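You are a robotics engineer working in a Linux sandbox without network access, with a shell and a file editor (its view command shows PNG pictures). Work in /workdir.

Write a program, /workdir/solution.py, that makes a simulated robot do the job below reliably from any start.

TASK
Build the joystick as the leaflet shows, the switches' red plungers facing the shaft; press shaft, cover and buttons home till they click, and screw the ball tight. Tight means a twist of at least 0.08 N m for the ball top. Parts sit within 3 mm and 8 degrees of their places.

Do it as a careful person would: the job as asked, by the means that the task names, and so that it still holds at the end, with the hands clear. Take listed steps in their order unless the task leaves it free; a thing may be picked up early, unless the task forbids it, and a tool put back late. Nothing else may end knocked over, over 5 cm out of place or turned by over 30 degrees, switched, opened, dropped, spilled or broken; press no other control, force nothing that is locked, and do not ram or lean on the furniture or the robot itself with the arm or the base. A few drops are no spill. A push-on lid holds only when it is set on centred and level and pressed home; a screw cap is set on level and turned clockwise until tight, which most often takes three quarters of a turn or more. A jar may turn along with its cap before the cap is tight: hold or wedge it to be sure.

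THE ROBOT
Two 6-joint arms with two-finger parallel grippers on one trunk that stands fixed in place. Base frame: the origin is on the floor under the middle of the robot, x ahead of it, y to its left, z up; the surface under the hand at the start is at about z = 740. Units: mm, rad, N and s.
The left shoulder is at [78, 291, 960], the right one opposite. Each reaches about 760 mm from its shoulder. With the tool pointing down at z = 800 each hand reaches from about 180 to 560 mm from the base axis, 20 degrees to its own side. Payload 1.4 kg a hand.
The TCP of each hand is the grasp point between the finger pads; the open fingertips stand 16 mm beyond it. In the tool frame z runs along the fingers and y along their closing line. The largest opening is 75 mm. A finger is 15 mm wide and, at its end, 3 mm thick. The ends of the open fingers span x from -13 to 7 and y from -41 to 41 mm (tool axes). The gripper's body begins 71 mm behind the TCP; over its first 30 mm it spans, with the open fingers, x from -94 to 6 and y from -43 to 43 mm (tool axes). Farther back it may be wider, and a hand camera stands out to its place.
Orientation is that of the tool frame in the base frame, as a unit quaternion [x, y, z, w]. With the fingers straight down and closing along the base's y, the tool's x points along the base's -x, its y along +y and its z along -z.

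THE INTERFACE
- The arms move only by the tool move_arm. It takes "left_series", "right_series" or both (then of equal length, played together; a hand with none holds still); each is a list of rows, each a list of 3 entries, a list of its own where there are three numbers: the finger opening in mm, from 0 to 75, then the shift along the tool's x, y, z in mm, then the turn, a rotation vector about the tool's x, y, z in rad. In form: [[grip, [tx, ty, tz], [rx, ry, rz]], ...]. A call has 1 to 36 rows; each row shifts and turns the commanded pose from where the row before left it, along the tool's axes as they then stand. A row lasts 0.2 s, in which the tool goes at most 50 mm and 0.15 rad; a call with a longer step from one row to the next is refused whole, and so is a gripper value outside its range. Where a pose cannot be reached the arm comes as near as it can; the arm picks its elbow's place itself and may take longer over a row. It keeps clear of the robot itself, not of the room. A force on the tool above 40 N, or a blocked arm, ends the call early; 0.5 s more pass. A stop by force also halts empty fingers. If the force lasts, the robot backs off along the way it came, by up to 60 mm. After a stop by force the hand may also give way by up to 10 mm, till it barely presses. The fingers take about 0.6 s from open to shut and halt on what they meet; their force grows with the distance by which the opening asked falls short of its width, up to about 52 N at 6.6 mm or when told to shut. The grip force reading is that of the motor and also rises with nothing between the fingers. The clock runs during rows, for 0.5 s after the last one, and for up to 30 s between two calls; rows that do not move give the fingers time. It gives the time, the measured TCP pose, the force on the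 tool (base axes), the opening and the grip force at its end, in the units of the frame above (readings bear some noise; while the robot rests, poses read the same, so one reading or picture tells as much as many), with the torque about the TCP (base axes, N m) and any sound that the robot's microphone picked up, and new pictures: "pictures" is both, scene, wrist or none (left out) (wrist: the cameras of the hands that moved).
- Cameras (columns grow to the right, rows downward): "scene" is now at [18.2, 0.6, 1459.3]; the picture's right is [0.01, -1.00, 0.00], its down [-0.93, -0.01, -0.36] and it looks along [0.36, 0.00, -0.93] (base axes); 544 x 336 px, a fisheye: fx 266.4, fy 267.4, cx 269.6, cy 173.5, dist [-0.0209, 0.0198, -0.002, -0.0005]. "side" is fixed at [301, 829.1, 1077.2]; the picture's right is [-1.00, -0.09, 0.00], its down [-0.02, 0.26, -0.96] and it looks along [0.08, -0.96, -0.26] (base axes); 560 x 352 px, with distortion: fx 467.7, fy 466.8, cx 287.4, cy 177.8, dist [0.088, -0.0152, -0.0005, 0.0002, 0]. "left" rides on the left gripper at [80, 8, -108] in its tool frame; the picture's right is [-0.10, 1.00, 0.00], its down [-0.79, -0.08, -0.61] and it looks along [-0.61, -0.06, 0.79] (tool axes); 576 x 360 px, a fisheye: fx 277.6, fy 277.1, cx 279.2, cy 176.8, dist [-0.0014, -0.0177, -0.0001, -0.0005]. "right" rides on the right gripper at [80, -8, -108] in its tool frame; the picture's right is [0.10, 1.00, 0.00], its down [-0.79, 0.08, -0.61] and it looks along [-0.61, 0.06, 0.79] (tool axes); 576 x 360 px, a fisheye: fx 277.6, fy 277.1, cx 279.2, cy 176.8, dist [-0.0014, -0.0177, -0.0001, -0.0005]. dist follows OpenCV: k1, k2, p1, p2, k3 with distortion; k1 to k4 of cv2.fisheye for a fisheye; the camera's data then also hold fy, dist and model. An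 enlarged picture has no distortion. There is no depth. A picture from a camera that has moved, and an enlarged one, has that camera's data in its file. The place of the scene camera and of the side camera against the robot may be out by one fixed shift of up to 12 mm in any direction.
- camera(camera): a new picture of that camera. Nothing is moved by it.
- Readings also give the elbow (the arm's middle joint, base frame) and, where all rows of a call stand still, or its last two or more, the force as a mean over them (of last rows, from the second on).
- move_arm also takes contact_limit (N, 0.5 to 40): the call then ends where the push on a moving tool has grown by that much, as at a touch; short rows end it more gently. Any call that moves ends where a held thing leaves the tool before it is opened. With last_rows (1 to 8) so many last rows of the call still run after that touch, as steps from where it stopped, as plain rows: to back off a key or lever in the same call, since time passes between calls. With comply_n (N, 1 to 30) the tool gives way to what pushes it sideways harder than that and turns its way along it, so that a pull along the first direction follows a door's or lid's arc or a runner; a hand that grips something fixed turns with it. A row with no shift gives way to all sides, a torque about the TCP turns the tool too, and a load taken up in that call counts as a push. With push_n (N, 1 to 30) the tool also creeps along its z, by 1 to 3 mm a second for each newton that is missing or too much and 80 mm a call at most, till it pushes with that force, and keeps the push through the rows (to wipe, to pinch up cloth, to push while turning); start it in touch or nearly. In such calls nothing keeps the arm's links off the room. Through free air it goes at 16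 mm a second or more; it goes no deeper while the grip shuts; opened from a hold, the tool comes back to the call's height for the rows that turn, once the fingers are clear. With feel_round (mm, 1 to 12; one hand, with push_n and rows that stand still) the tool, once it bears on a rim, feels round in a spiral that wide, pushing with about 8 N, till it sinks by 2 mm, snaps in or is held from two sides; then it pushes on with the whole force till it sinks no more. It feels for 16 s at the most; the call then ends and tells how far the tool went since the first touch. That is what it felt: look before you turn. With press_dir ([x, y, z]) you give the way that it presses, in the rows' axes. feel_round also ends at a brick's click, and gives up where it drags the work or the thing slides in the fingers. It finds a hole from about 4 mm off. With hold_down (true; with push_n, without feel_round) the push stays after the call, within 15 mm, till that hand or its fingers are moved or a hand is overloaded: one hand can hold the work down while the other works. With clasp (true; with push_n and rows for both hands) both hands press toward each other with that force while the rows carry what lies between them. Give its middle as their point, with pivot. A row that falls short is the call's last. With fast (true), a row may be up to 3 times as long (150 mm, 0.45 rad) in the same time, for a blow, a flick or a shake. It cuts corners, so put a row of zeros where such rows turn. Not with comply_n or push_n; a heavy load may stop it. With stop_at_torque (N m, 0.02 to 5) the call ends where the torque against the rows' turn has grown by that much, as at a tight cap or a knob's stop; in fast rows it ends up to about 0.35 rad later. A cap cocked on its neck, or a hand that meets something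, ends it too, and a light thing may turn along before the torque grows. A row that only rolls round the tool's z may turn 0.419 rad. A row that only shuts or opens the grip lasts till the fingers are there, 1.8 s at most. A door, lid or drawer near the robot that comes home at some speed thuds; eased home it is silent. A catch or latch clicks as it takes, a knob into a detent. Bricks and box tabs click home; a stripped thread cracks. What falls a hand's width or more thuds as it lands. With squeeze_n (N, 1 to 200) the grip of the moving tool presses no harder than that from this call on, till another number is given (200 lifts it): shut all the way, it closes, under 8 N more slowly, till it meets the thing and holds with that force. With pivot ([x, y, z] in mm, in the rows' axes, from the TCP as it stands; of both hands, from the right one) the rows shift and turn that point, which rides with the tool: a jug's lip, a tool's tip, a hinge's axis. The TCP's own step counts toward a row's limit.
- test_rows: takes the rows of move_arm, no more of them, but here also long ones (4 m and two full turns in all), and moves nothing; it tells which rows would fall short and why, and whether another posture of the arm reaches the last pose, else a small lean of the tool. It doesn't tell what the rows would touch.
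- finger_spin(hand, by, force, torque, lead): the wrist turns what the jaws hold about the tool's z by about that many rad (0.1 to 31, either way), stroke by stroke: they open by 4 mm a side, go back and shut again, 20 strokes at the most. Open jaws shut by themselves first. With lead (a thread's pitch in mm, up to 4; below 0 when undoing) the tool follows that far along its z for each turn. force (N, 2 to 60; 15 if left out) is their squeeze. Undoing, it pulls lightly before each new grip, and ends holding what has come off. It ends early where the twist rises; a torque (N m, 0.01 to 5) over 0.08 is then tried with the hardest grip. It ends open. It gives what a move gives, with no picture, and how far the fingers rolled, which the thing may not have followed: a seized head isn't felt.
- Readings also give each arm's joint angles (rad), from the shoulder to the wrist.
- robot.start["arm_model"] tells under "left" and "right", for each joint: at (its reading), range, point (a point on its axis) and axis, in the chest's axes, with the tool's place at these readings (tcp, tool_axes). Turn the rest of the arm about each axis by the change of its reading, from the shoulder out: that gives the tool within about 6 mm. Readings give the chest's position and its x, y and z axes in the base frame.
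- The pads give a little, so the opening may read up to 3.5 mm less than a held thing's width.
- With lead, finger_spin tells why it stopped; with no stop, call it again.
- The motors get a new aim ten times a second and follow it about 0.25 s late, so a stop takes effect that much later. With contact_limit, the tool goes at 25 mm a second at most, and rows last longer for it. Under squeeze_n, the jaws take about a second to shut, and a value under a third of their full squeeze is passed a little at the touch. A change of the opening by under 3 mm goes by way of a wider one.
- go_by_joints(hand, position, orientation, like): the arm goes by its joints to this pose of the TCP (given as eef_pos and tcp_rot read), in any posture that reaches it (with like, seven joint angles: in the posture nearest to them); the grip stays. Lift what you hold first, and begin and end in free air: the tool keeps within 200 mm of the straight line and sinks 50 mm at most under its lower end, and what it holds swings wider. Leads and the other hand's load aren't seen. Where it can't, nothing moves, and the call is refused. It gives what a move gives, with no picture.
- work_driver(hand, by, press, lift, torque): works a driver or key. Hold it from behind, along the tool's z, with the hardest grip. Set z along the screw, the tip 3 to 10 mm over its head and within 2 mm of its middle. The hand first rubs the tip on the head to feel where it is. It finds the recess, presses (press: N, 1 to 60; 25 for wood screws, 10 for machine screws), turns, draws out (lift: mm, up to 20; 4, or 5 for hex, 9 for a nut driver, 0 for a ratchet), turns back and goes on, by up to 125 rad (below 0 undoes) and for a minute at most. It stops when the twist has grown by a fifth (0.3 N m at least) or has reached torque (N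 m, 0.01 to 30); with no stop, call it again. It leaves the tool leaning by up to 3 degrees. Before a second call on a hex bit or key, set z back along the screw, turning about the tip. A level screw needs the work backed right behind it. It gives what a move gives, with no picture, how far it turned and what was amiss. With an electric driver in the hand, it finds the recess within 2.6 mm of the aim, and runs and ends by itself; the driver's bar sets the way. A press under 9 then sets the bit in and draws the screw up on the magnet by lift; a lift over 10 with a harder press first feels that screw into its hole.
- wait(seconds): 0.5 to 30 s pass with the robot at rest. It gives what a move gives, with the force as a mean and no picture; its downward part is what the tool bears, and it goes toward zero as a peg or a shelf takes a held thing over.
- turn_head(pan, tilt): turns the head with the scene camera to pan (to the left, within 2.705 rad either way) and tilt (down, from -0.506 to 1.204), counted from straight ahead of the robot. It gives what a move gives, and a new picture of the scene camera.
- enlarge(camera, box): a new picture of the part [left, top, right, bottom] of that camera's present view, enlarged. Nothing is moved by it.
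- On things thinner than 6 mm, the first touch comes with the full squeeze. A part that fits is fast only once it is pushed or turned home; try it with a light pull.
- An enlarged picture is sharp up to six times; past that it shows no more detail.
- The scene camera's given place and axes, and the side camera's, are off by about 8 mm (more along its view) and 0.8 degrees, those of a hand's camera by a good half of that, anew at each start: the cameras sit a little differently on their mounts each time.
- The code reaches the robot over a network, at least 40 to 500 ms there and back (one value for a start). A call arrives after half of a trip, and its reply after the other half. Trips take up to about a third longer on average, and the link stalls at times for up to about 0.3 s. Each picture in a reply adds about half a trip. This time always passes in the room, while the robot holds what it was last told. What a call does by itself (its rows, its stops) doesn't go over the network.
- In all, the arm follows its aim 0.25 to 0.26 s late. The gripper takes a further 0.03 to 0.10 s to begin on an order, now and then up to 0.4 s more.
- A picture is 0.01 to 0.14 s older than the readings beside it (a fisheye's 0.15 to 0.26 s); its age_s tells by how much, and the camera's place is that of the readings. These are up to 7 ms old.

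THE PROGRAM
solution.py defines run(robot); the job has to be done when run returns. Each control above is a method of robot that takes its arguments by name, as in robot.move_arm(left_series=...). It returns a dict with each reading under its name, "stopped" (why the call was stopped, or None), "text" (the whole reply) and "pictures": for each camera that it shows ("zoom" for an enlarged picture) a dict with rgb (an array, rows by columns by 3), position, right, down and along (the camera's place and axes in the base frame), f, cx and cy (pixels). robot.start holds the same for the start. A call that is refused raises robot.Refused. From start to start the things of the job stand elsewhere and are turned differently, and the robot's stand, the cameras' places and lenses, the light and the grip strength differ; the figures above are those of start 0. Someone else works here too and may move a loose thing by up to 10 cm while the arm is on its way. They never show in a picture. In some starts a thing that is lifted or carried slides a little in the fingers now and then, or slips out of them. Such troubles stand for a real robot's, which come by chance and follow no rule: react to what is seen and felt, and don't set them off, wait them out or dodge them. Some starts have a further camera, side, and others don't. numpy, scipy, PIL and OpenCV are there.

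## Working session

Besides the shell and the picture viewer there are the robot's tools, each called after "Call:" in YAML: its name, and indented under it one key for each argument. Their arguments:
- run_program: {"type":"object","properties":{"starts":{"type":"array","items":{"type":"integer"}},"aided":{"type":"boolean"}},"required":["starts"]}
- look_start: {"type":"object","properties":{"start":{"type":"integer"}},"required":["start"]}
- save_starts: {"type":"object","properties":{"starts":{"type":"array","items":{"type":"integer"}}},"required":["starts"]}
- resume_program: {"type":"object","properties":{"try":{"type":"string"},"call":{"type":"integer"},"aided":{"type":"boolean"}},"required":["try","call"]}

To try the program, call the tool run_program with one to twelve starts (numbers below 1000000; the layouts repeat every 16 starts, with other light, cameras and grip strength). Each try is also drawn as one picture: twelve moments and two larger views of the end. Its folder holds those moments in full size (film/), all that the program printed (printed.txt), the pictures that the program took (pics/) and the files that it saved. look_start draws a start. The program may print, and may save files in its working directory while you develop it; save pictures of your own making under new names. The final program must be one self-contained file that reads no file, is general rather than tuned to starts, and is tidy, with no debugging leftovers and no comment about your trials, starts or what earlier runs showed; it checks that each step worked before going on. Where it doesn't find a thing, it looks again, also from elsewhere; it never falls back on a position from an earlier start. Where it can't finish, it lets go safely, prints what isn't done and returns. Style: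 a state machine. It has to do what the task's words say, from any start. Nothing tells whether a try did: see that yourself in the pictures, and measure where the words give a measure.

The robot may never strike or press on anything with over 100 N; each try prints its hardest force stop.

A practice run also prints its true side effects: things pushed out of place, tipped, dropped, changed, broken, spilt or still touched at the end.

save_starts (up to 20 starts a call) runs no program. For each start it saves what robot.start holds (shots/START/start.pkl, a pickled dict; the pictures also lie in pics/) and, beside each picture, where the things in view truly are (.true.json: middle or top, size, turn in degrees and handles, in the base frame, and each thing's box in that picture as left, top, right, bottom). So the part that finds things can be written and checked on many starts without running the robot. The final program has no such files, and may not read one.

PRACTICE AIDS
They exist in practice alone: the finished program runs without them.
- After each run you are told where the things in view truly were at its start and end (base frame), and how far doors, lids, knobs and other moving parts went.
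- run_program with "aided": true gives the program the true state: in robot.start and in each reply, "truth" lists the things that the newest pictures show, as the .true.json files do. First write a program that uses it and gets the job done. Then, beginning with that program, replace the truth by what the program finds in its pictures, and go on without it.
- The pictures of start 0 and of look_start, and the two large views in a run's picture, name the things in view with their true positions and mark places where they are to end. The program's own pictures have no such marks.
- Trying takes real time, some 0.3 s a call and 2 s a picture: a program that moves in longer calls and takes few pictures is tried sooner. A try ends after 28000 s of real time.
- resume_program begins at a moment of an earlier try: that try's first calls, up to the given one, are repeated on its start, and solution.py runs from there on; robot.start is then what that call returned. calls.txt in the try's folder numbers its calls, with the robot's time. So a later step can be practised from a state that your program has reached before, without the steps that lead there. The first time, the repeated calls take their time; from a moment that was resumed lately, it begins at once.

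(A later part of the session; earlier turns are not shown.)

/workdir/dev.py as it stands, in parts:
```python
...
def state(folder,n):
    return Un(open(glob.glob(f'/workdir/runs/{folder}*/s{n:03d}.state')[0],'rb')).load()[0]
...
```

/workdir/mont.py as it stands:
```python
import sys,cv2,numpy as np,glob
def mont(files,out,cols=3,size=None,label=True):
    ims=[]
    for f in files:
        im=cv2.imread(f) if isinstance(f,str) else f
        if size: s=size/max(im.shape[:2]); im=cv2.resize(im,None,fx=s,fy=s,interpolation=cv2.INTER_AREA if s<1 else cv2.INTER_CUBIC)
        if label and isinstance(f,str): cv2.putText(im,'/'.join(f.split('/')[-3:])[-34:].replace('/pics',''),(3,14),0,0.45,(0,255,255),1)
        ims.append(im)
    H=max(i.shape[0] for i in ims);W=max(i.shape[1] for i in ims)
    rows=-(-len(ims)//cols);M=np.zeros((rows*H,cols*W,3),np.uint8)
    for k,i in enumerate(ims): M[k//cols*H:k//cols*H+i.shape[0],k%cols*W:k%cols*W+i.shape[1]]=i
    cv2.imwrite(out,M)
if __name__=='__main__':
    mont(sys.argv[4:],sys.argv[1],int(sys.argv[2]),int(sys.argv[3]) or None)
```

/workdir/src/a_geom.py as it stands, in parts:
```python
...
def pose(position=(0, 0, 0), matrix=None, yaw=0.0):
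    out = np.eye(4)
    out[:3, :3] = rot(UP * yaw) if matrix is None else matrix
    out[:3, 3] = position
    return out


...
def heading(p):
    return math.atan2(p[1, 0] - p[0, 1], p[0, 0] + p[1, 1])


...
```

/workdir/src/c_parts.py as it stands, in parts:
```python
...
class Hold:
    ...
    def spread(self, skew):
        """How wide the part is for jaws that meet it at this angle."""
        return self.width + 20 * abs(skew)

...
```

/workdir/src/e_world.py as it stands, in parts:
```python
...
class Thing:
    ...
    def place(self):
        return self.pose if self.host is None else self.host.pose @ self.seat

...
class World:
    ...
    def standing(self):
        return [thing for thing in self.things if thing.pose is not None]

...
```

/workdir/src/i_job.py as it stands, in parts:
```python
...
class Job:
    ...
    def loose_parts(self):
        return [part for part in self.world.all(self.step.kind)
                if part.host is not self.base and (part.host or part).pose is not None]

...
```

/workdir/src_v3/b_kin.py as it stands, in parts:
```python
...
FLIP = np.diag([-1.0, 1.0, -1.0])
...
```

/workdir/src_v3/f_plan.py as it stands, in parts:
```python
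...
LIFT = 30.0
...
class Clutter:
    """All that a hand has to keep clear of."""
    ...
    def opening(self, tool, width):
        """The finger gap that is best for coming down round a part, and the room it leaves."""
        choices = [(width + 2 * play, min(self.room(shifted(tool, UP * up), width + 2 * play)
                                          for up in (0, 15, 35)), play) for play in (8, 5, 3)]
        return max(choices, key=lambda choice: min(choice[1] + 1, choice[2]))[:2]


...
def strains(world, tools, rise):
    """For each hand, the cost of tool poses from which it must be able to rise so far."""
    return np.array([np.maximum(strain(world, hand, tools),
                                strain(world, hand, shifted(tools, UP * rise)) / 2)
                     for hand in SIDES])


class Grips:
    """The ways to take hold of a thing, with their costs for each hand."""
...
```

```bash
cd /workdir; sed -n 85,116p runs/038_start103/printed.txt | cut -c1-260; ls runs/038_start103 runs/038_start103/film | head -70
```

```text
100 slid 0.93 0.93 [ 0.2  0.1 -0.1  0.2 -0.   0.5]
100 load switch 0.93 283 [ 0.1  0.1 -0.   0.  -0.   0.2]
100 see base 0.8 479 [ 0.2 -0.4 -0.2  0.1 -0.   0. ]
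100 hover [-1.3  0.6 12.9 -0.1  0.3 -0.1] [-0.9  2.5 -1.1  1.5  0.9  1.9]
== insert call 100 clock 197 real 362
102 peck [-0.7 -0.8  0.8 -0.2  0.5  0.1] [-10.9  -8.4  -0.7]
== lower call 102 clock 205 real 373
105 slid 0.9 0.93 [-0.6  0.1  0.7  0.4 -0.2  0.4]
105 load switch 0.9 281 [-0.1  0.1 -0.1  0.   0.   0.1]
105 see base 0.8 446 [-0.3 -0.5 -0.6  0.   0.   0.1]
105 seen [-0.1  0.3  1.1  0.1  0.1 -0.1] [-4.4 -3.   3.9]
== release call 105 clock 210 real 395
== check call 108 clock 218 real 408
109 see base 0.77 406 [ 0.5 -0.1  0.5  0.1  0.  -0.2]
109 seated switch 0.91 321 [-0.3  0.2  0.8 -0.1  0.2 -0.4]
== accept call 109 clock 218 real 413
   T ('k base', 454, 36, 756, -92, 0) ('switch', 448, 39, 769, 88, 0) ('switch', 466, 13, 769, 178, 0) ('switch', 493, 32, 769, -92, 0)
== choose call 109 clock 218 real 413
114 plan switch 4 switch left (-2.9, 0, 8) 0.55 6.94 [588.7   9.7 740. ] True 0
== fetch call 114 clock 218 real 420
119 see switch 0.02 285 [-3.   1.8 -2.4  0.1  0.1  0. ]
Trouble in fetch: the switch is not where it was
== recover call 119 clock 234 real 437
   T ('k base', 454, 36, 756, -92, 0) ('switch', 608, -72, 745, -131, 0) ('switch', 448, 39, 769, 88, 0) ('switch', 466, 13, 769, 178, 0) ('switch', 493, 32, 769, -92, 0) ('r ring', 380, 177, 746, -121, 0) ('sleeve', 342, -67, 756, -47, 0) (' shaft', 548, -89,
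== survey call 122 clock 242 real 444
131 survey []
== look_around call 131 clock 249 real 485
== sight call 131 clock 249 real 485
== choose call 131 clock 249 real 485
Trouble in choose: no hand can bring the switch to its place
== recover call 131 clock 249 real 491
   T ('k base', 454, 36, 756, -92, 0) ('switch', 608, -72, 745, -131, 0) ('switch', 448, 39, 769, 88, 0) ('switch', 466, 13, 769, 178, 0) ('switch', 493, 32, 769, -92, 0) ('r ring', 380, 177, 746, -121, 0) ('sleeve', 342, -67, 756, -47, 0) (' shaft', 548, -89,
runs/038_start103:
calls.txt
film
film.png
pics
printed.txt
s000.state
s010.state
s017.state
s025.state
s030.state
s047.state
s051.state
s053.state
s055.state
s058.state
s061.state
s062.state
s073.state
s076.state
s078.state
s080.state
s083.state
s086.state
s087.state
s095.state
s098.state
s100.state
s102.state
s105.state
s108.state
s109.state
s114.state
s119.state
s122.state
s131.state
s138.state
s145.state
s152.state
s159.state
s166.state
solution.py
v003_calibrate.jpg
v003_calibrate.pkl
v005_calibrate.jpg
v005_calibrate.pkl
v008_calibrate.jpg
v008_calibrate.pkl
v010_calibrate.jpg
v010_calibrate.pkl
v017_survey.jpg
v020_see.jpg
v020_see.pkl
v025_see.jpg
v025_see.pkl
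v036_see.jpg
v036_see.pkl
v039_see.jpg
v039_see.pkl
v051_load.jpg
v051_load.pkl
v051_see.jpg
v051_see.pkl
v053_load.jpg
v053_load.pkl
v053_see.jpg
v053_see.pkl
v058_load.jpg
v058_load.pkl
v058_see.jpg
```

View /workdir/runs/038_start103/v131_survey.jpg

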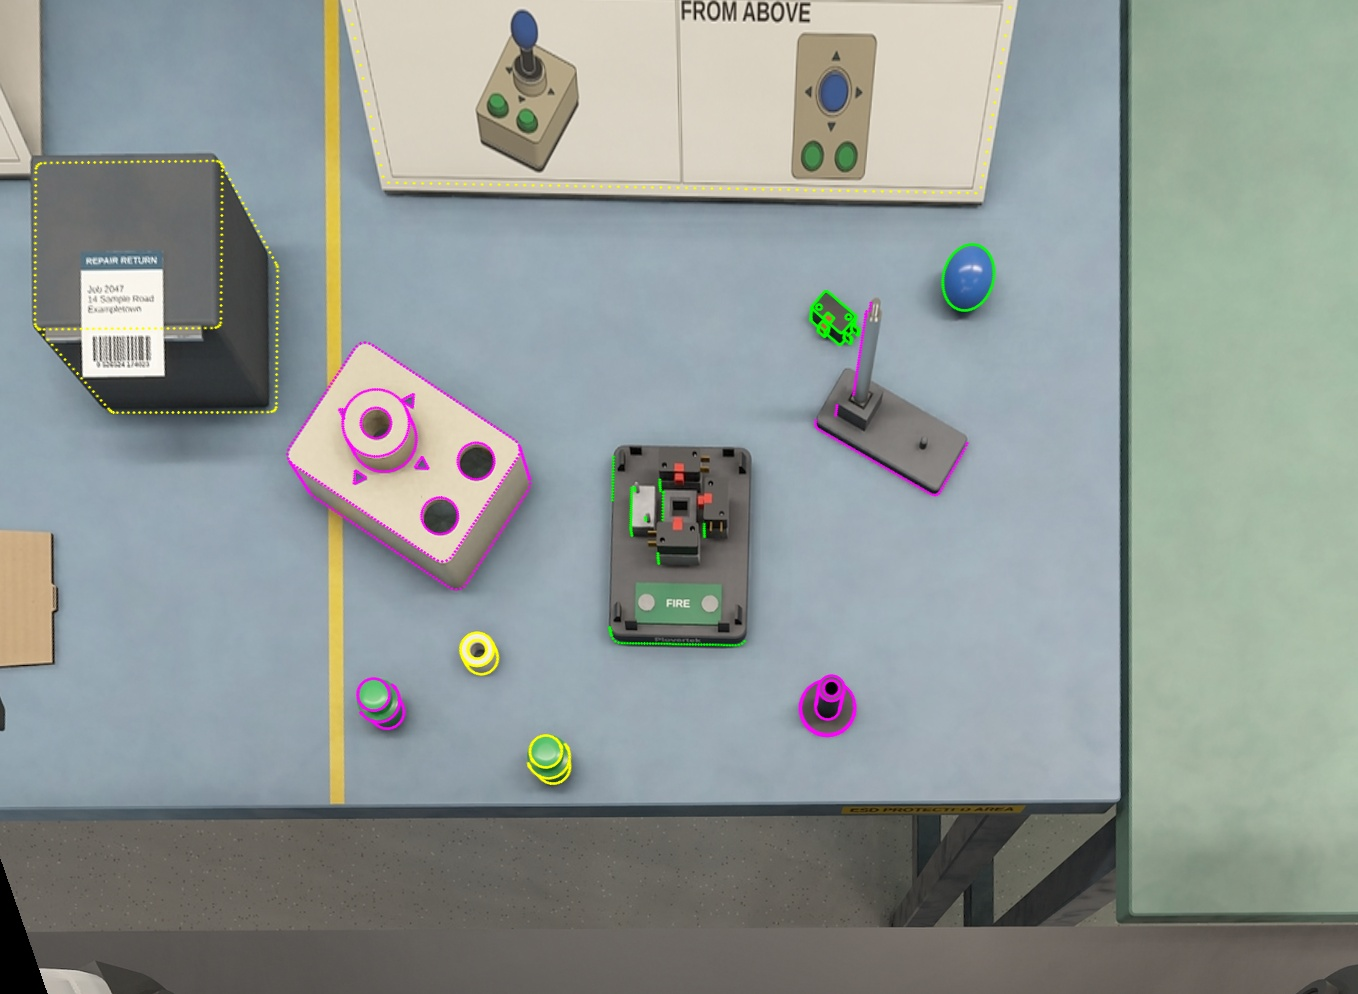

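```bash
cd /workdir; cat src/g_arm.py src/b_kin.py
```

```text
# ----------------------------------------------------------------------------
# An arm with its gripper and camera
# ----------------------------------------------------------------------------

# Ways to shake the joints loose; the later ones serve where the robot's body is in the way.
DITHERS = [FRICTION * signs * size for size in (1, 0.6, 0.3, 0)
           for signs in ([1, 1, -1, -1, -1, 1], [-1, 1, -1, -1, 1, -1])]
MOST_GIVE = 0.15  # rad by which a joint may be held off its aim


class Trouble(Exception):
    """A step did not go as planned."""


class Outdated(Trouble):
    """A closer look shows that the plan no longer fits."""


class Arm:
    def __init__(self, robot, world, hand):
        self.robot, self.world, self.hand, self.side = robot, world, hand, SIDES[hand]
        world.arms[hand] = self
        self.take(robot.start)
        self.aim, self.grip, self.droop = self.q, 75.0, np.zeros(6)
        self.whole = robot.start["pictures"][hand]
        self.mount = inverse(forward(self.side, self.q)) @ camera_pose(self.whole)
        self.load = self.held = None
        self.parked = self.tied = False
        self.measured = False  # a clear picture has shown how the load sits

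    def take(self, reply):
        self.reply = reply
        self.q = read_joints(self.hand, reply)
        self.gap = reply[self.hand + "_finger_gap"]
        self.force = np.array(reply[self.hand + "_wrist_force"])
        self.torque = np.array(reply[self.hand + "_torque"])
        self.world.listen(reply)

    @property
    def tool(self):
        return forward(self.side, self.q + self.world.joint_errors(self.hand, self.q))

    def joints(self, tool):
        q = self.world.readings(self.hand, tool)
        if not q[2] > JOINT_LOW[2] - 0.01:
            raise Trouble("a pose is out of reach")
        return q

    def reaches(self, tool):
        return joint_slack(self.world.readings(self.hand, tool)).min() > 0.04

    def aimed(self, q, force=0.0):
        """The command that brings the joints to q, bearing the load and pushing down so hard."""
        weight = self.load.kind.weight if self.load else 0.0
        return q + self.droop + (weight - force) * jacobian(self.side, q)[2] / STIFFNESS

    def strength(self):
        """The hardest push down that the soft joints give in this posture."""
        return MOST_GIVE / np.abs(jacobian(self.side, self.q)[2] / STIFFNESS).max()

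    def leg(self, start, end, stride, count=1):
        """The fewest rows that lead from one set of joint angles to another."""
        tools = [forward(self.side, q) for q in np.linspace(start, end, count + 1)]
        steps = [inverse(a) @ b for a, b in zip(tools, tools[1:])]
        rows = [[self.grip, step[:3, 3].tolist(), rotvec(step[:3, :3]).tolist()] for step in steps]
        excess = max(max(norm(shift) / 45, norm(turn) / 0.14) for _, shift, turn in rows) / stride
        return rows if excess <= 1 else self.leg(start, end, stride, math.ceil(count * excess))

    def rows(self, aims, stride=1):
        aims = [self.aim, *within_limits(aims)]
        return [row for a, b in zip(aims, aims[1:]) for row in self.leg(a, b, stride)]

    def allows(self, aims):
        """Whether the robot will follow these joint angles without meeting its own body."""
        if not any(near_body(forward(self.side, q)) for q in aims):
            return True
        series = {self.hand + "_series": self.rows(aims, 3)[:36]}
        return "fall short" not in self.world.listen(self.robot.test_rows(**series))["text"]

    def confinement(self, tool):
        """The cost of how close the robot's body is to the way down to a pose.

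        The arm that is at work would be in the other's way, so it tries the mirror image."""
        if not near_body(tool):
            return 0.0
        arm = next((arm for arm in self.world.arms.values() if not arm.parked), self)
        mirror = 1 if arm is self else np.array([-1, 1, 1, 1, -1, -1])
        for margin, cost in ((16, 0.0), (10, 1.0), (4, 3.5)):
            q = self.world.readings(self.hand, shifted(tool, [-margin, 0, -3])) * mirror
            if np.isfinite(q).all():
                down = [raised(arm.side, q, tool[2, 3] + up) for up in (200, 70, 50, 30, 15, -3)]
                if arm.allows([raised(arm.side, arm.aim, 950), *down]):
                    return cost
        return np.inf

    def play_first(self, choices):
        """Play the first of these ways that the robot allows."""
        for aims in choices:
            if self.allows(aims):
                return self.play(aims)
        raise Trouble("the robot's body is in the way")

    def play(self, aims):
        """Command these joint angles one after the other."""
        rows, self.aim = self.rows(aims), within_limits(aims[-1])
        for first in range(0, len(rows), 36):
            self.arrive(self.robot.move_arm(**{self.hand + "_series": rows[first:first + 36]}))

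    def arrive(self, reply):
        self.take(reply)
        if reply["stopped"] or "out of reach" in reply["text"]:
            self.aim, self.droop = self.q, np.zeros(6)
            raise Trouble(reply["stopped"] or "the arm fell short")

    def go_by_joints(self, aim):
        """Rows are relative and their small errors add up; this command is absolute."""
        read = forward(self.side, aim)
        reply = self.robot.go_by_joints(
            hand=self.hand, position=read[:3, 3].tolist(),
            orientation=Rotation.from_matrix(read[:3, :3]).as_quat().tolist(),
            like=[float(angle) for angle in self.reply[self.hand + "_joint angles"]])
        self.aim = aim
        self.arrive(reply)

    def line(self, tool, count):
        """Joint angles in so many steps along the straight line to a pose."""
        start = self.tool
        step = difference(tool, start)
        return np.array([self.joints(nudged(start, step * (k + 1) / count)) for k in range(count)])

    def travel(self, tool, grip=None):
        """Go to a pose over all that is in the way, and stay till the arm has come to rest."""
        self.parked = False
        load = placed([self.load.shape.envelope], self.held) if self.load else ()
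        self.grip = self.grip if grip is None else grip
        goal, gap = self.joints(tool), max(self.gap, self.grip)
        paths = (route(self.world, self.hand, self.q, goal, gap, load, floor) for floor in (0, 900))
        self.play_first([self.aimed(q) for q in path + [goal]] for path in paths)
        try:
            self.go_by_joints(self.aim)
        except self.robot.Refused:
            self.play([self.aim] * 2)

    def ease(self, tool, speed=2.5, learn=True):
        """Go straight to a pose; a dying dither keeps friction from holding the joints back."""
        step = difference(tool, self.tool)
        path = self.line(tool, max(5, math.ceil(norm(step[:3]) / speed + norm(step[3:]) / 0.05)))
        sizes = [2.0] * (len(path) - 2) + [1.8, 1.6, 1.4, 1.2, 1.0, 0.7, 0, 0]
        aims = np.array([self.aimed(path[min(k, len(path) - 1)]) for k in range(len(sizes))])
        sizes = sizes * (-1.0) ** np.arange(len(sizes), 0, -1)
        self.play_first(aims + np.outer(sizes, dither) for dither in DITHERS)
        miss = difference(self.tool, tool)
        if learn:
            if norm(miss[:3]) > 11:
                raise Trouble("something holds the hand back")
            droop = self.droop + 0.3 * (path[-1] - self.q)
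            self.droop = np.clip(droop, -FRICTION / 2, FRICTION / 2)
        return miss

    def push(self, tool, force):
        """Push straight down with a force, the tool being at about this pose."""
        aim = self.aimed(self.joints(tool), force)
        self.play_first([*np.linspace(self.aim, aim, 4)[1:],
                         *(aim + np.outer([1.6, -1.6, 1.4, -1.2, 0.8, 0], dither))]
                        for dither in DITHERS)

    def set_grip(self, grip):
        self.grip = float(np.clip(grip, 0, 75))
        self.play([self.aim] * 3)

    def swing(self, tool, centre, start, end, force):
        """Turn a pose about the upright through a point, leading each joint by its friction."""
        angles = np.linspace(start, end, math.ceil(abs(end - start) / 0.125) + 1)
        path = np.array([self.joints(swung(tool, centre, angle)) for angle in angles])
        rates = np.gradient(path, abs(angles[1] - start), axis=0)
        lead = 0.7 * FRICTION * np.clip(rates / 0.03, -1, 1)
        self.play([self.aimed(q, force) + ahead for q, ahead in zip(path[1:], lead[1:])])

    def has(self, hold):
        """Whether the fingers' gap is that of this hold."""
        return -4.5 < self.gap - hold.width < 2.5

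    def take_hold(self, part, place, hold):
        self.set_grip(0)
        log("grip", None, [], self.gap, hold.width)  #D
        part.lose()
        if not self.has(hold):
            raise Trouble(f"the fingers did not get the {part.kind.name}")
        held = inverse(self.tool) @ place
        self.load, self.held = part, shifted(held, [0, -apply(held, hold.point)[1], 0])
        part.held, self.measured = True, False

    def tug(self):
        """Whether the held part is fast: the hand does not follow a light pull."""
        low = self.tool
        self.ease(shifted(low, UP * 8), learn=False)
        log("pull", None, [], difference(self.tool, low)[:3], self.force)  #D
        return self.tool[2, 3] < low[2, 3] + 4

    def let_go(self, grip):
        """Stop pushing, then open."""
        self.play([self.q + self.droop])
        if self.load:
            self.load.held, self.load = False, None
        self.set_grip(grip)

    def withdraw(self):
        """Rise straight out of the work, as far as the arm can."""
        tool = self.tool
        top = max(0, TABLE + 135 + (self.load.kind.height if self.load else 0) - tool[2, 3])
        for rise, ahead in product(np.linspace(top, 0, 8)[:-1], (0, 20, 50)):
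            above = shifted(tool, [ahead, 0, rise])
            if rise > 5 and self.reaches(above) and self.allows(self.line(above, 6)):
                return self.ease(above, 6, learn=False)

    def park(self):
        home = hand_down([230, 430 * self.side, 950])
        if not self.parked:
            if self.world.standing():
                self.travel(home)
            else:
                self.go_by_joints(self.joints(home))
            self.parked = True

    def calibrate(self):
        """Learn how the camera sits from where it sees the fingers."""
        for grip, radius in ((75, 62), (36, 42)):
            self.set_grip(grip)
            view = self.view(apply(self.tool, [0, 0, 8]), radius)
            view.picture.blockers = []
            shape = finger_outline(self.gap)
            expected, _, spread = self.world.expect(view, None)
            fit = view.picture.search(shape, expected, spread, expected[:3, 2], tries=8)
            log("calibrate", view, [(shape, fit)], self.hand, fit.score)  #D
            if fit.score > GOOD_FIT:
                self.world.learn(view, None, shape, fit)

    def enlarge(self, point, radius):
        trim = self.world.trims[self.hand][:6]
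        direction = apply(inverse(self.tool @ nudged(self.mount, trim)), point)
        box = zoom_box(self.whole, direction, radius / norm(direction))
        return self.world.listen(self.robot.enlarge(camera=self.hand, box=box))["pictures"]["zoom"]

    def view(self, point, radius):
        """An enlarged picture round a point."""
        return self.as_view(Picture(self.enlarge(point, radius)))

    def as_view(self, picture):
        """A picture just taken, with the fingers marked as hiding things."""
        trim = self.world.trims[self.hand][:6]
        turn = forward(self.side, self.q)[:3, :3].T @ picture.read[:3, :3]
        mount = pose(self.mount[:3, 3], turn)
        picture.blockers = placed(finger_solids(round(self.gap)), inverse(nudged(mount, trim)))
        return View(self.hand, picture, mount, self.q)
# ----------------------------------------------------------------------------
# Arm geometry. Joints: swivel, shoulder, elbow, wrist pitch, wrist side, roll
# ----------------------------------------------------------------------------

SIDES = {"left": 1, "right": -1}
UPPER_ARM, FOREARM, WRIST = 264.0, (245.0, 60.0), 74.0
WRIST_TO_TCP = np.array([44.0, 0.0, 166.3])
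FLIP = np.diag([-1.0, 1.0, -1.0])
JOINT_LOW = np.array([-1.6, -1.0, 0.45, -1.535, -1.5, -2.059])
JOINT_HIGH = np.array([1.6, 2.05, 3.0, 1.535, 1.5, 2.059])
STIFFNESS = np.array([80.0, 80.0, 80.0, 10.0, 10.0, 10.0]) * 1000  # N mm per rad
FRICTION = np.array([6, 14, 11, 8, 9, 7]) * 1e-3  # rad by which a joint trails its aim


def swivel_point(side):
    return np.array([60.0, 300.0 * side, 960.0])


def chain(side, q):
    """The tool's pose, and a point on each joint's axis with that axis."""
    swivel = rot(UP * q[0])
    across = swivel[:, 1]
    shoulder = swivel_point(side) + 20 * swivel[:, 0]
    elbow = shoulder + rot(across * q[1]) @ UP * UPPER_ARM
    fore = rot(across * (q[1] + q[2] - math.pi / 2)) @ swivel
    pitch = elbow + fore @ [FOREARM[0], 0, FOREARM[1]]
    link = rot(across * (q[1] + q[2] + q[3] - math.pi)) @ swivel
    wrist = pitch - link[:, 2] * WRIST
    hand = link @ rot([q[4], 0, 0])
    tool = hand @ rot(UP * q[5]) @ FLIP
    points = np.array([swivel_point(side), shoulder, elbow, pitch, wrist, wrist])
    axes = np.array([UP, across, across, across, link[:, 0], hand[:, 2]])
    return pose(wrist + tool @ WRIST_TO_TCP, tool), points, axes


def forward(side, q):
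    return chain(side, q)[0]


def jacobian(side, q):
    tool, points, axes = chain(side, q)
    return np.r_[np.cross(axes, tool[:3, 3] - points).T, axes.T]


def joints_for(side, tool):
    """The elbow-up joint angles of tool poses; NaN for those that are too far away."""
    wrist = tool[..., :3, 3] - tool[..., :3, :3] @ WRIST_TO_TCP - swivel_point(side)
    x, y, z = np.moveaxis(wrist, -1, 0)
    swivel = np.arctan2(y, x)
    m = np.moveaxis(tool[..., :3, :3] @ FLIP, (-2, -1), (0, 1))
    ahead = np.cos(swivel) * m[0] + np.sin(swivel) * m[1]
    across = np.cos(swivel) * m[1] - np.sin(swivel) * m[0]
    pitch = np.arctan2(ahead[2], m[2, 2])
    out = np.hypot(x, y) - 20 + WRIST * np.sin(pitch)
    up = z + WRIST * np.cos(pitch)
    fore = math.hypot(*FOREARM)
    cosine = (out ** 2 + up ** 2 - UPPER_ARM ** 2 - fore ** 2) / (2 * UPPER_ARM * fore)
    bend = np.arccos(np.where(np.abs(cosine) < 1, cosine, np.nan))
    shoulder = np.arctan2(out, up) - np.arctan2(fore * np.sin(bend), UPPER_ARM + fore * cosine)
    elbow = bend + math.atan2(FOREARM[1], FOREARM[0])
    return np.stack([swivel, shoulder, elbow, pitch + math.pi - shoulder - elbow,
                     -np.arcsin(np.clip(across[2], -1, 1)), np.arctan2(across[0], across[1])], -1)


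def joint_slack(q):
    """How far each joint is from its limits; a nearly straight elbow counts as nearer."""
    return np.minimum((q - JOINT_LOW) * [1, 1, 0.4, 1, 1, 1], JOINT_HIGH - q)


def within_limits(q, slack=0.005):
    return np.clip(q, JOINT_LOW + slack, JOINT_HIGH - slack)


def hand_down(position, yaw=0.0, tilt=0.0):
    """Fingers down, the camera looking along yaw; tilt leans the fingertips that way."""
    return pose(position, rot(UP * yaw) @ rot([0, -tilt, 0]) @ FLIP)


def read_joints(hand, reply):
    """Joint angles from a reply, sharpened by the finer reading of the TCP's place."""
    side = SIDES[hand]
    a = reply[hand + "_joint angles"]
    q = np.array([-side * a[0], a[1], a[3], a[4], side * (a[5] - math.pi / 2), side * a[6]])
    lever = jacobian(side, q)[:3]
    miss = np.array(reply[hand + "_eef_pos"]) - forward(side, q)[:3, 3]
    return q + lever.T @ np.linalg.solve(lever @ lever.T + np.eye(3) * 150 ** 2, miss)


# ----------------------------------------------------------------------------
# The gripper, in the tool frame
# ----------------------------------------------------------------------------

TIP = 16.0
CAMERA = (80.0, 0.0, -108.0)
# Sections through a finger: z, its back edge's x, its inner and its outer face's y.
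FINGER = [(TIP, -5.5, 0, 2.8), (-12, -31, 0.7, 7.6), (-37, -54, 2.1, 18), (-52, -98, 3, 26),
          (-71, -98, 3, 26)]


def box(xs, ys, zs):
    return np.array([[x, y, z] for x in xs for y in ys for z in zs], float)


HAND_BOXES = [box((-98, 8), (-46, 46), (-57, -112)), box((-80, -8), (-36, 36), (-112, -280)),
              box((0, 96), (-22, 22), (-93, -124))]
HAND_SOLIDS = [hull(corners) for corners in HAND_BOXES]


@lru_cache
def finger_solids(gap):
    return [hull([[x, side * (gap / 2 + y), z] for z, back, *faces in pair
                  for x in (back, 5.3) for y in faces])
            for side in (1, -1) for pair in zip(FINGER, FINGER[1:])]


def gripper_corners(gap):
    return np.concatenate(HAND_BOXES + [box((back, 5.3), (-gap / 2 - y, gap / 2 + y), [z])
                                        for z, back, _, y in FINGER])


def finger_outline(gap):
    """The edges of the fingers that the hand's own camera sees against the table."""
    shape = Shape(1.0)
    for side in (1, -1):
        for corners in ([(4.88, 3.18, 13), (5.0, 7.55, -12), (5.1, 14.96, -30)],
                        [(4.87, 0.6, 15.3), (4.87, 2.2, 15.3)], [(3, 0, 15.3), (-4.1, 0, 15.3)],
                        [(-6.1, 0, 15), (-16.8, -0.08, 3), (-34.9, 1.02, -17)]):
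            shape.spacing = max(0.4, norm(np.subtract(corners[0], corners[1])) / 14)
            shape.lines([(x, side * (gap / 2 + y), z) for x, y, z in corners])
    return shape
```

```bash
cd /workdir; export OMP_NUM_THREADS=1 OPENBLAS_NUM_THREADS=1; cat > pl3.py <<'E'
from dev import *
job=state('038_start103',131);w=job.world
part=job.loose_parts()[0];print(part.place[:3,3],heading(part.place))
for t in w.standing(): print(t.kind.name,t.pose[:3,3],round(heading(t.pose),2))
cl=Clutter(w,part)
for skew in (0,.3,-.3,.6,-.6):
    g=Grips(w,part);tools=part.place@pose(yaw=skew)@g.grasps
    st=strains(w,tools,LIFT)
    for h in range(2):
        for k in np.flatnonzero(np.isfinite(st[h])):
            print(skew,h,g.holds[k].width,round(math.asin(-g.grasps[k][2,0]),2),round(heading(tools[k]@pose(matrix=FLIP)),2),round(st[h,k],2),np.round(cl.opening(tools[k],g.holds[k].spread(skew)),1))
E
python3 pl3.py
```

```text
[615.98 -51.33 739.97] 0.8883443111849899
leaflet [805.16  57.95 738.05] -1.56
cover [496.59 236.35 739.82] -0.56
base [452.97  50.39 740.14] -1.57
label feeder [595.97 398.68 741.18] -1.56
holder [539.24 -94.42 740.12] -2.07
ball [ 636.3  -142.37  739.91] -1.57
button [300.56 136.34 740.03] -1.57
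button [336.44 254.62 739.92] -1.57
switch [615.98 -51.33 739.97] 0.89
ring [376.08 189.1  739.97] -1.57
sleeve [346.07 -55.48 739.91] -1.57
0 0 33.8 0.82 -0.68 0.94 [ 49.8 -14.1]
0 1 20.2 0.7 0.89 0.79 [ 36.2 -17.5]
0 1 20.2 0.82 0.89 0.58 [ 36.2 -17.5]
0.3 0 33.8 0.82 -0.38 1.0 [ 55.8 -14.1]
0.3 1 20.2 0.7 1.19 1.21 [36.2 -2.8]
0.3 1 20.2 0.82 1.19 0.9 [36.2 -2.8]
0.3 1 33.8 0.7 -0.38 1.27 [ 55.8 -14.1]
0.3 1 33.8 0.82 -0.38 0.96 [ 55.8 -14.1]
-0.3 0 33.8 0.82 -0.98 1.17 [55.8 -1.7]
-0.3 1 20.2 0.55 0.59 1.13 [42.2 -7.3]
-0.3 1 20.2 0.7 0.59 0.61 [ 42.2 -18.3]
-0.3 1 20.2 0.82 0.59 0.54 [ 42.2 -25.9]
0.6 0 33.8 0.82 -0.08 1.34 [ 61.8 -26.8]
0.6 1 33.8 0.7 -0.08 0.82 [ 61.8 -19.3]
0.6 1 33.8 0.82 -0.08 0.59 [ 61.8 -26.8]
-0.6 1 20.2 0.55 0.29 1.13 [48.2 -8.4]
-0.6 1 20.2 0.7 0.29 0.61 [ 48.2 -16. ]
-0.6 1 20.2 0.82 0.29 0.53 [ 48.2 -24. ]
```

```bash
cd /workdir; for r in runs/03[0-8]_start*; do if grep -q "is not where it was" $r/printed.txt 2>/dev/null; then echo "## $r"; grep -B4 -A12 "is not where it was" $r/printed.txt | grep -E "^ *[0-9]+ plan|Trouble" | cut -c1-200; fi; done; grep -h " plan " runs/03*/printed.txt | grep True | awk '{print $NF}' | sort | uniq -c
```

```text
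## runs/030_start69
 64 plan switch 3 switch right (0, 2.1, 8) -0.0 2.24 [ 502.9 -125.2  739.9] False 0.0
Trouble in fetch: the switch is not where it was
 78 plan switch 3 switch right (0, 2.1, 8) -0.0 2.29 [490.7 -54.7 739.9] False 0.0
## runs/030_start76
Trouble in sight: the base is not where it was
Trouble in sight: the base is not where it was
Trouble in sight: the base is not where it was
 56 plan switch 1 switch left (-2.9, 0, 8) 0.55 3.67 [484.1 192.4 739.9] False 0.0
## runs/033_start80
301 plan cover cover left (0.0, 16.0, 43) -0.0 0.94 [433.4 206.7 740. ] False 0.0
Trouble in fetch: the cover is not where it was
315 plan cover cover left (0.0, 16.0, 43) -0.0 1.02 [484.5 233.9 740. ] False 0.0
Trouble in align: the base is not where it was
Trouble in align: the base is not where it was
Trouble in peer: the base is not where it was
Trouble in align: the base is not where it was
Trouble in align: the base is not where it was
Trouble in align: the base is not where it was
## runs/033_start84
Trouble in align: the base is not where it was
Trouble in align: the base is not where it was
## runs/034_start86
 99 plan switch 4 switch right (-2.9, 0, 8) 0.2 3.93 [ 442.8 -103.6  740. ] False 0.0
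Trouble in fetch: the switch is not where it was
119 plan switch 4 switch right (0, 2.1, 8) 0.2 2.66 [266.4 -26.  740.1] False 0.0
## runs/034_start87
Trouble in align: the base is not where it was
## runs/034_start90
107 plan switch 4 switch left (-2.9, 0, 8) 0.2 3.52 [334.6 -99.1 740. ] False 0.0
Trouble in fetch: the switch is not where it was
128 plan switch 4 switch left (-2.9, 0, 8) 0.38 4.49 [ 322.5 -174.   740. ] False 0.0
## runs/035_start94
Trouble in fetch: the cover is not where it was
## runs/037_start101
 88 plan switch 3 switch right (0, 2.1, 8) -0.0 2.45 [ 502.1 -123.8  739.9] False 0.0
Trouble in fetch: the switch is not where it was
103 plan switch 3 switch right (0, 2.1, 8) -0.0 2.41 [ 524.7 -178.4  740. ] False 0.0
## runs/037_start124
Trouble in set_down: the shaft is not where it was
304 plan shaft shaft left (0, 0, 66) 0.38 2.64 [295.6 -95.5 740. ] False 0.0
Trouble in fetch: the shaft is not where it was
323 plan shaft shaft left (0, 0, 66) 0.55 2.8 [292.2 -94.4 740. ] False 0.0
Trouble in fetch: the shaft is not where it was
342 plan shaft shaft left (0, 0, 66) 0.55 2.8 [291.1 -92.8 740. ] False 0.0
Trouble in fetch: the shaft is not where it was
## runs/038_start103
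114 plan switch 4 switch left (-2.9, 0, 8) 0.55 6.94 [588.7   9.7 740. ] True 0
Trouble in fetch: the switch is not where it was
Trouble in choose: no hand can bring the switch to its place
## runs/038_start104
417 plan ball ball left (0.0, 0.0, 16.0) 0.55 3.02 [584.4  40.1 740.4] False 0.0
Trouble in fetch: the ball is not where it was
432 plan ball ball left (0.0, 0.0, 16.0) 0.38 2.77 [571.4  42.  739.9] False 0.0
Trouble in fetch: the ball stands otherwise than was planned for
## runs/038_start105
245 plan ring ring right (0, 0, 8.5) 0.55 3.87 [498.2 -83.1 740. ] False 0.0
Trouble in fetch: the ring is not where it was
262 plan ring ring left (0, 0, 8.5) 0.38 3.67 [ 443.1 -122.   740. ] False 0.0
## runs/038_start107
411 plan sleeve sleeve left (0, 0, 22) 0.38 2.58 [ 325.7 -155.2  740. ] False 0.0
Trouble in fetch: the sleeve is not where it was
430 plan sleeve sleeve left (0, 0, 22) 0.38 2.5 [ 269.9 -132.2  740. ] False 0.0
## runs/038_start110
140 plan switch 4 switch right (0, 2.1, 8) 0.2 2.51 [ 493.  -144.9  739.9] False 0.0
Trouble in fetch: the switch is not where it was
241 plan switch 4 switch right (-2.9, 0, 8) -0.2 4.39 [235.1 -11.6 740. ] True 0
      4 -0.3
     53 0
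      3 0.3
      1 0.6
```

```bash
cd /workdir; cat src/e_world.py src/h_eyes.py
```

```text
# ----------------------------------------------------------------------------
# The world: one Kalman filter over the things' poses and the errors of arms and cameras
# ----------------------------------------------------------------------------

GOOD_FIT = 0.55
MOUNT_DOUBT = [3.5, 3.5, 5, 0.007, 0.007, 0.007]
ARM_DOUBT = [0.012, 0.02, 0.02, 0.025, 0.025, 0.07, 0.015, 0.015]  # six offsets, two sags
SCENE_DOUBT = [9, 9, 9, 0.012, 0.012, 0.012]


class Thing:
    """A thing on the bench. One that sits in another has a seat in its host's frame."""

    def __init__(self, kind, block):
        self.kind, self.block = kind, block
        self.pose = self.host = self.seat = None
        self.riders = []
        self.held = False

    @property
    def place(self):
        return self.pose if self.host is None else self.host.pose @ self.seat

    @property
    def shape(self):
        if not self.riders:
            return self.kind.shape
        shape = Shape(self.kind.shape.spacing).add(self.kind.shape, pose())
        for rider in self.riders:
            shape.add(rider.kind.shape, rider.seat, edges=rider.kind in (COVER, SHAFT))
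        shape.skin = np.concatenate(
            [self.kind.shape.skin] + [apply(r.seat, r.kind.shape.skin) for r in self.riders])
        return shape

    def sit(self, host, seat):
        self.lose()
        self.host, self.seat = host, seat
        host.riders.append(self)

    def lose(self):
        if self.host:
            self.host.riders.remove(self)
        self.pose = self.host = self.seat = None


@dataclass
class View:
    """A picture, with the joint readings and the camera's nominal pose on its carrier."""
    camera: str
    picture: Picture
    mount: np.ndarray
    joints: np.ndarray = None


class World:
    def __init__(self):
        doubts = {"left": MOUNT_DOUBT + ARM_DOUBT, "right": MOUNT_DOUBT + ARM_DOUBT,
                  "scene": SCENE_DOUBT, **{k: [1] * 6 for k in range(len(KIT))}}
        ends = np.cumsum([len(doubt) for doubt in doubts.values()])
        self.blocks = {key: slice(end - len(doubts[key]), end) for key, end in zip(doubts, ends)}
        self.covariance = np.diag(np.concatenate(list(doubts.values())) ** 2)
        self.trims = {camera: np.zeros(len(doubts[camera])) for camera in [*SIDES, "scene"]}
        self.things = [Thing(kind, self.blocks[k]) for k, kind in enumerate(KIT)]
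        self.arms, self.bench, self.click = {}, None, False

    def listen(self, reply):
        heard = " ".join(line for line in reply["text"].splitlines() if "heard" in line)
        self.click |= "snap" in heard or "click" in heard
        return reply

    def all(self, kind):
        return [thing for thing in self.things if thing.kind is kind]

    def the(self, kind):
        return self.all(kind)[0]

    def standing(self):
        return [thing for thing in self.things if thing.pose is not None]

    def missing(self):
        return [thing for thing in self.things
                if thing.pose is None and thing.host is None and not thing.held]

    def joint_errors(self, hand, q, trim=None):
        """True minus read joint angles; shoulder and elbow sag with the arm's reach."""
        trim = self.trims[hand] if trim is None else trim
        fore = np.sin(q[..., 1] + q[..., 2])
        errors = np.zeros_like(q) + trim[6:12]
        errors[..., 1] += trim[12] * (np.sin(q[..., 1]) + fore - 1.2)
        errors[..., 2] += trim[13] * (fore - 0.7)
        return errors

    def readings(self, hand, tools):
        """What the joints will read when the tool truly has these poses."""
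        q = joints_for(SIDES[hand], tools)
        return q - self.joint_errors(hand, q)

    def camera(self, view, trim=None):
        trim = self.trims[view.camera] if trim is None else trim
        mount = nudged(view.mount, trim[:6])
        if view.joints is None:
            return mount
        errors = self.joint_errors(view.camera, view.joints, trim)
        return forward(SIDES[view.camera], view.joints + errors) @ mount

    def put(self, thing, at, shift, turn):
        """Believe the thing to stand there, give or take so much sideways and in yaw."""
        thing.lose()
        thing.pose = at
        self.covariance[thing.block] = self.covariance[:, thing.block] = 0
        loose = 8 if thing.kind.rough else 1
        doubt = np.array([shift, shift, 0.4 * loose, 0.004 * loose, 0.004 * loose,
                          turn if thing.kind.period else 0.01])
        self.covariance[thing.block, thing.block] = np.diag(doubt ** 2)

    def doubt(self, thing, shift, turn):
        more = np.array([shift, shift, 0.1, 0.001, 0.001, turn if thing.kind.period else 0])
        self.covariance[thing.block, thing.block] += np.diag(more ** 2)

    def expect(self, view, thing):
        """The thing's pose in the camera (None: the tool's), its slopes and its covariance."""
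        def seen(trim):
            if thing is None:
                return inverse(nudged(view.mount, trim[:6]))
            return inverse(self.camera(view, trim)) @ thing.pose

        trim = self.trims[view.camera]
        expected = seen(trim)
        slopes = np.zeros((6, len(self.covariance)))
        slopes[:, self.blocks[view.camera]] = np.transpose(
            [difference(seen(trim + step), expected) / 1e-4 for step in np.eye(len(trim)) * 1e-4])
        wobble = np.array([0.15] * 3 + [0.002] * 3)
        if thing is not None:
            slopes[:, thing.block] = np.kron(np.eye(2), self.camera(view)[:3, :3].T)
            wobble = np.array([0.7] * 3 + [0.003] * 3) * (2 if view.joints is None else 1)
            wobble *= 6 if thing.kind.rough else 1
        return expected, slopes, slopes @ self.covariance @ slopes.T + np.diag(wobble ** 2)

    def find(self, view, thing, shift=0.0, turn=0.0):
        """The best fit of a thing that may have moved by about so much."""
        expected, _, spread = self.expect(view, thing)
        up = self.camera(view)[2, :3]
        spread = spread + spread_of(inverse(self.camera(view)), [shift, shift, 0], [0, 0, turn])
        period = thing.kind.period if lean(thing.pose) < 0.3 else 2 * math.pi
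        return view.picture.search(thing.shape, expected, spread, up, period)

    def learn(self, view, thing, shape, fit):
        """Take a fit into the filter; returns the pose as this very picture has it."""
        if thing is not None:
            turn = heading(self.camera(view) @ fit.pose @ inverse(thing.pose))
            if abs(turn) > 0.15:
                thing.pose = nudged(thing.pose, np.r_[0, 0, 0, UP * turn])
        expected, slopes, spread = self.expect(view, thing)
        fit = view.picture.refine(shape, fit.pose, expected, spread, (3, 2, 2))
        gain = self.covariance @ slopes.T
        step = gain @ np.linalg.solve(spread, difference(fit.pose, expected))
        weight = np.linalg.solve(np.eye(6) + fit.information @ spread, fit.information)
        self.covariance -= gain @ (weight + weight.T) / 2 @ gain.T
        for camera, trim in self.trims.items():
            trim += step[self.blocks[camera]]
        for other in self.standing():
            other.pose = nudged(other.pose, step[other.block])
        return self.camera(view) @ fit.pose

    def solids_near(self, thing, reach=170):
        return [planes for other in self.standing()
                if other is not thing and not other.kind.rough
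                and norm(other.pose[:3, 3] - thing.pose[:3, 3]) < reach
                for planes in placed(other.shape.solids, other.pose)]


class Survey:
    """Checks the known things in a view from above, and looks for the missing ones."""

    def __init__(self, world, view):
        self.world, self.view, self.picture = world, view, view.picture
        self.masks = colour_masks(self.picture)
        self.rim = cv2.convexHull(large_areas(self.masks["mat"], 0.15))
        bench = cv2.fillConvexPoly(np.zeros(self.picture.size[::-1], np.uint8), self.rim, 1)
        self.allowed = cv2.dilate(bench, np.ones((15, 161), np.uint8))
        self.free = np.ones_like(bench)

    def whole(self):
        """The view shows all of the bench."""
        world = self.world
        for thing in world.standing():
            fit = world.find(self.view, thing)
            if fit.score > GOOD_FIT and self.is_new(thing, fit):
                self.accept(thing, fit)
            else:
                thing.pose = None
        for thing in world.missing():
            self.discover(thing)
        world.bench = self.on_level(self.rim[:, 0], 0)[:, :2]

    def partial(self):
        """The view shows a part of the bench."""
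        for thing in self.world.standing():
            self.take_up(thing, Fit(self.world.expect(self.view, thing)[0]))
        for thing in self.world.missing():
            if not thing.kind.rough:
                self.discover(thing)

    def on_level(self, pixels, height):
        """Where these pixels look at this height above the table."""
        camera = self.world.camera(self.view)
        flat = (np.atleast_2d(pixels) - self.picture.centre) / self.picture.focal
        rays = at_height(flat, 1) @ camera[:3, :3].T
        return camera[:3, 3] + rays * (TABLE + height - camera[2, 3]) / rays[:, 2:]

    def area(self, thing, fit):
        pixels = self.picture.pixels(apply(fit.pose, thing.kind.shape.skin)).clip(-9000, 9000)
        return cv2.fillConvexPoly(np.zeros_like(self.free), cv2.convexHull(np.int32(pixels)), 1)

    def is_new(self, thing, fit):
        """Whether the fit covers mostly what is neither mat nor a thing found before."""
        area = self.area(thing, fit)
        return (area * self.free * ~self.masks["mat"]).sum() > 0.45 * area.sum()

    def accept(self, thing, fit):
        self.world.learn(self.view, thing, thing.shape, fit)
        self.take_up(thing, fit)

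    def take_up(self, thing, fit):
        self.free[cv2.dilate(self.area(thing, fit), np.ones((5, 5), np.uint8)) > 0] = 0
        if thing.riders:
            self.picture.blockers += placed(thing.shape.solids, fit.pose)

    def leaflet_guess(self):
        """The largest light area stands on the edge that is nearest to the robot."""
        light = self.masks["light"] * self.free * self.allowed
        area = large_areas(light, 1)
        rim = area[np.roll(light, -4, 0)[area[:, 1], area[:, 0]] == 0]
        points = self.on_level(rim, 3)[:, :2]
        guesses = []
        for yaw in ladder(0.6, 0.01) if len(area) > 20000 else ():
            depth, side = (points @ rot(UP * yaw)[:2, :2]).T
            front = 3 * np.bincount((depth / 3).round().clip(0).astype(int)).argmax()
            edge = side[abs(depth - front) < 3]
            at = pose(yaw=yaw) @ pose([front + 94, np.median(edge), TABLE], yaw=-math.pi / 2)
            guesses.append((len(edge), at))
        return [max(guesses, key=lambda guess: guess[0])[1]] if guesses else []

    def guesses(self, kind):
        if kind is LEAFLET:
            return self.leaflet_guess()
        radius, height, _ = kind.patch
        scale = self.picture.focal / (self.picture.read[2, 3] - TABLE - height)
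        clutter = (self.masks["light"] | self.masks["dark"]) * self.free
        pixels = patches(self.masks[kind.colour] * self.free, clutter, radius * scale,
                         self.allowed, 6)
        return [pose([*self.on_level(pixel, height)[0, :2], TABLE], yaw=-math.pi / 2)
                for pixel in pixels]

    def in_holder(self):
        """Whether the shaft is seen standing in its holder."""
        holder = self.world.the(HOLDER)
        if holder.pose is None:
            return False
        expected = self.world.expect(self.view, holder)[0] @ SHAFT_IN_HOLDER
        spread = spread_of(expected, [1.5, 1.5, 1], [0.04, 0.04, 0.05])
        fit = self.picture.search(SHAFT.shape, expected, spread, expected[:3, 2], SHAFT.period)
        return fit.score > GOOD_FIT

    def discover(self, thing):
        kind, camera = thing.kind, self.world.camera(self.view)
        if kind is SHAFT and self.in_holder():
            thing.sit(self.world.the(HOLDER), SHAFT_IN_HOLDER)
            return
        turn = {LEAFLET: 0.015, FEEDER: 0.1}.get(kind, 3 if kind.period else 0.01)
        best, slack = Fit(None), kind.patch[2] / 2.5
        covered = any(rider.kind is COVER for rider in thing.riders)
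        for guess in self.guesses(COVER if covered else kind):
            expected = inverse(camera) @ guess
            spread = spread_of(expected, [slack, slack, 3], [0.012, 0.012, turn])
            fit = self.picture.search(thing.shape, expected, spread, camera[2, :3], kind.period, 8)
            if fit.merit > best.merit and self.is_new(thing, fit):
                best = fit
            if best.score > 0.8:
                break
        if best.score > {LEAFLET: 0.1, FEEDER: 0.4, RING: 0.45}.get(kind, GOOD_FIT):
            at = camera @ best.pose
            self.world.put(thing, pose([*at[:2, 3], TABLE], yaw=heading(at)), 100, 1)
            self.accept(thing, best)
# ----------------------------------------------------------------------------
# Looking
# ----------------------------------------------------------------------------


class Eyes:
    def __init__(self, robot, world):
        self.robot, self.world = robot, world

    def scan_from_head(self):
        scene = self.robot.turn_head(pan=0.0, tilt=1.05)["pictures"]["scene"]
        back = inverse(camera_pose(scene))
        boxes = [zoom_box(scene, apply(back, [x, y, TABLE]), 0.22)
                 for x, y in product((290, 570), (-270, 10, 290))]
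        picture = top_view([self.robot.enlarge(camera="scene", box=box)["pictures"]["zoom"]
                            for box in boxes])
        view = View("scene", picture, picture.read)
        Survey(self.world, view).whole()
        log("survey", view, [(t.shape, Fit(self.world.expect(view, t)[0])) for t in self.world.standing()], [t.kind.name for t in self.world.missing()])  #D

    def scan_from_hand(self, arm):
        ahead = (arm.tool @ [-30, 0, 240, 1])[0]
        tiles = [arm.enlarge([ahead, arm.tool[1, 3] + aside, TABLE], 150) for aside in (-230, 0, 230)]
        view = arm.as_view(top_view(tiles))
        Survey(self.world, view).partial()
        log("survey", view, [(t.shape, Fit(self.world.expect(view, t)[0])) for t in self.world.standing()], [t.kind.name for t in self.world.missing()])  #D

    def see(self, view, thing, least=GOOD_FIT):
        """Where a standing thing is according to this view, unless the hand's load hides it."""
        world, picture = self.world, view.picture
        own, expected = picture.blockers, world.expect(view, thing)[0]
        if world.arms[view.camera].load and len(picture.visible_edges(thing.shape, expected)[0]) < 30:
            return thing.pose
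        picture.blockers = own + placed(world.solids_near(thing), inverse(world.camera(view)))
        fit = world.find(view, thing)
        if fit.score < least + 0.15:
            moved = world.find(view, thing, 5, 0.1 if thing.kind.period else 0)
            if moved.score > max(fit.score + 0.12, GOOD_FIT + 0.1):
                world.doubt(thing, 5, 0.1)
                fit = moved
        log("see", view, [(thing.shape, fit)], thing.kind.name, round(fit.score, 2), fit.count, difference(world.camera(view) @ fit.pose, thing.pose) * DEG)  #D
        if fit.score < least:
            raise Trouble(f"the {thing.kind.name} is not where it was")
        seen = world.learn(view, thing, thing.shape, fit)
        picture.blockers = own
        return seen

    def see_load(self, arm, view):
        """Measure how the held part sits in the fingers, and let it hide what is behind it."""
        kind, picture, base = arm.load.kind, view.picture, self.world.the(BASE)
        own, tool = picture.blockers, self.world.expect(view, None)[0]
        if base.pose is not None and kind is not COVER:
            picture.blockers = own + placed(base.shape.solids, self.world.expect(view, base)[0])
        expected = tool @ arm.held
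        fit = self.fit_load(picture, kind, tool, expected, arm.measured)
        log("load", view, [(kind.shape, fit)], kind.name, fit.score, fit.count, difference(inverse(tool) @ fit.pose, arm.held) * DEG)  #D
        if fit.count < 60 or arm.measured and 0.35 < fit.score < GOOD_FIT:
            fit = Fit(expected)
        elif fit.score < 0.45:
            raise Trouble(f"the {kind.name} is not seen in the fingers")
        arm.held, arm.measured = inverse(tool) @ fit.pose, arm.measured or fit.score > 0.75
        picture.blockers = own + placed(kind.shape.solids, fit.pose)

    @staticmethod
    def fit_load(picture, kind, tool, expected, measured):
        """The part sits as expected unless it clearly fits better slid, or askew in the jaws."""
        def within(shift, turn, more=0.0):
            lever = np.eye(6)
            lever[:3, 3:] = np.cross(np.eye(3), apply(tool, [0, 0, 10]) - expected[:3, 3])
            spread = lever @ spread_of(tool, shift, turn) @ lever.T + more
            return picture.search(kind.shape, expected, spread, expected[:3, 2], kind.period, 6)

        if measured:
            fit = within([0.4, 0.3, 0.15], [0.004] * 3)
            slid = within([3, 0.5, 4], [0.01, 0.07, 0.04])
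            log("slid", None, [], fit.score, slid.score, difference(inverse(tool) @ slid.pose, inverse(tool) @ expected) * DEG)  #D
            return slid if slid.score > max(fit.score + 0.12, 0.72) else fit
        fit = within([1.2, 0.5, 0.25], [0.01, 0.015, 0.015])
        slid = within([3, 0.5, 4], [0.01, 0.025, 0.04])
        log("slid", None, [], fit.score, slid.score, difference(inverse(tool) @ slid.pose, inverse(tool) @ expected) * DEG)  #D
        deeper = abs(difference(slid.pose, expected)[:3] @ tool[:3, 2])
        if slid.score > fit.score + (0.04 if deeper > 2.2 else 0.1):
            fit = slid
        if fit.score < 0.65 and kind.period:
            askew = within([3, 1, 3], [0.01] * 3, spread_of(expected, [0] * 3, [0, 0, 0.3]))
            fit = askew if askew.score > fit.score + 0.1 else fit
        return fit

    def see_seated(self, view, part, seat):
        """The pose, in the base's frame, of a part that should be on a seat; None if unseen."""
        base, kind, picture = part.host, part.kind, view.picture
        own, back = picture.blockers, inverse(self.world.camera(view))
        picture.blockers = own + placed(kind.shape.solids, back @ base.pose @ seat)
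        frame = self.see(view, base, 0.4)
        frame = inverse(self.world.camera(view)) @ frame
        picture.blockers = own + placed(base.kind.shape.solids, frame)
        for rider in base.riders:
            if rider is not part:
                picture.blockers += placed(rider.kind.shape.solids, frame @ rider.seat)
        spread = spread_of(frame, [0.6, 0.6, 4], [0.03, 0.03, 0.03])
        fit = picture.search(kind.shape, frame @ seat, spread, frame[:3, 2], kind.period)
        log("seated", view, [(kind.shape, fit)], kind.name, fit.score, fit.count, difference(inverse(frame) @ fit.pose, seat) * DEG)  #D
        return inverse(frame) @ fit.pose if fit.score > 0.45 else None
```

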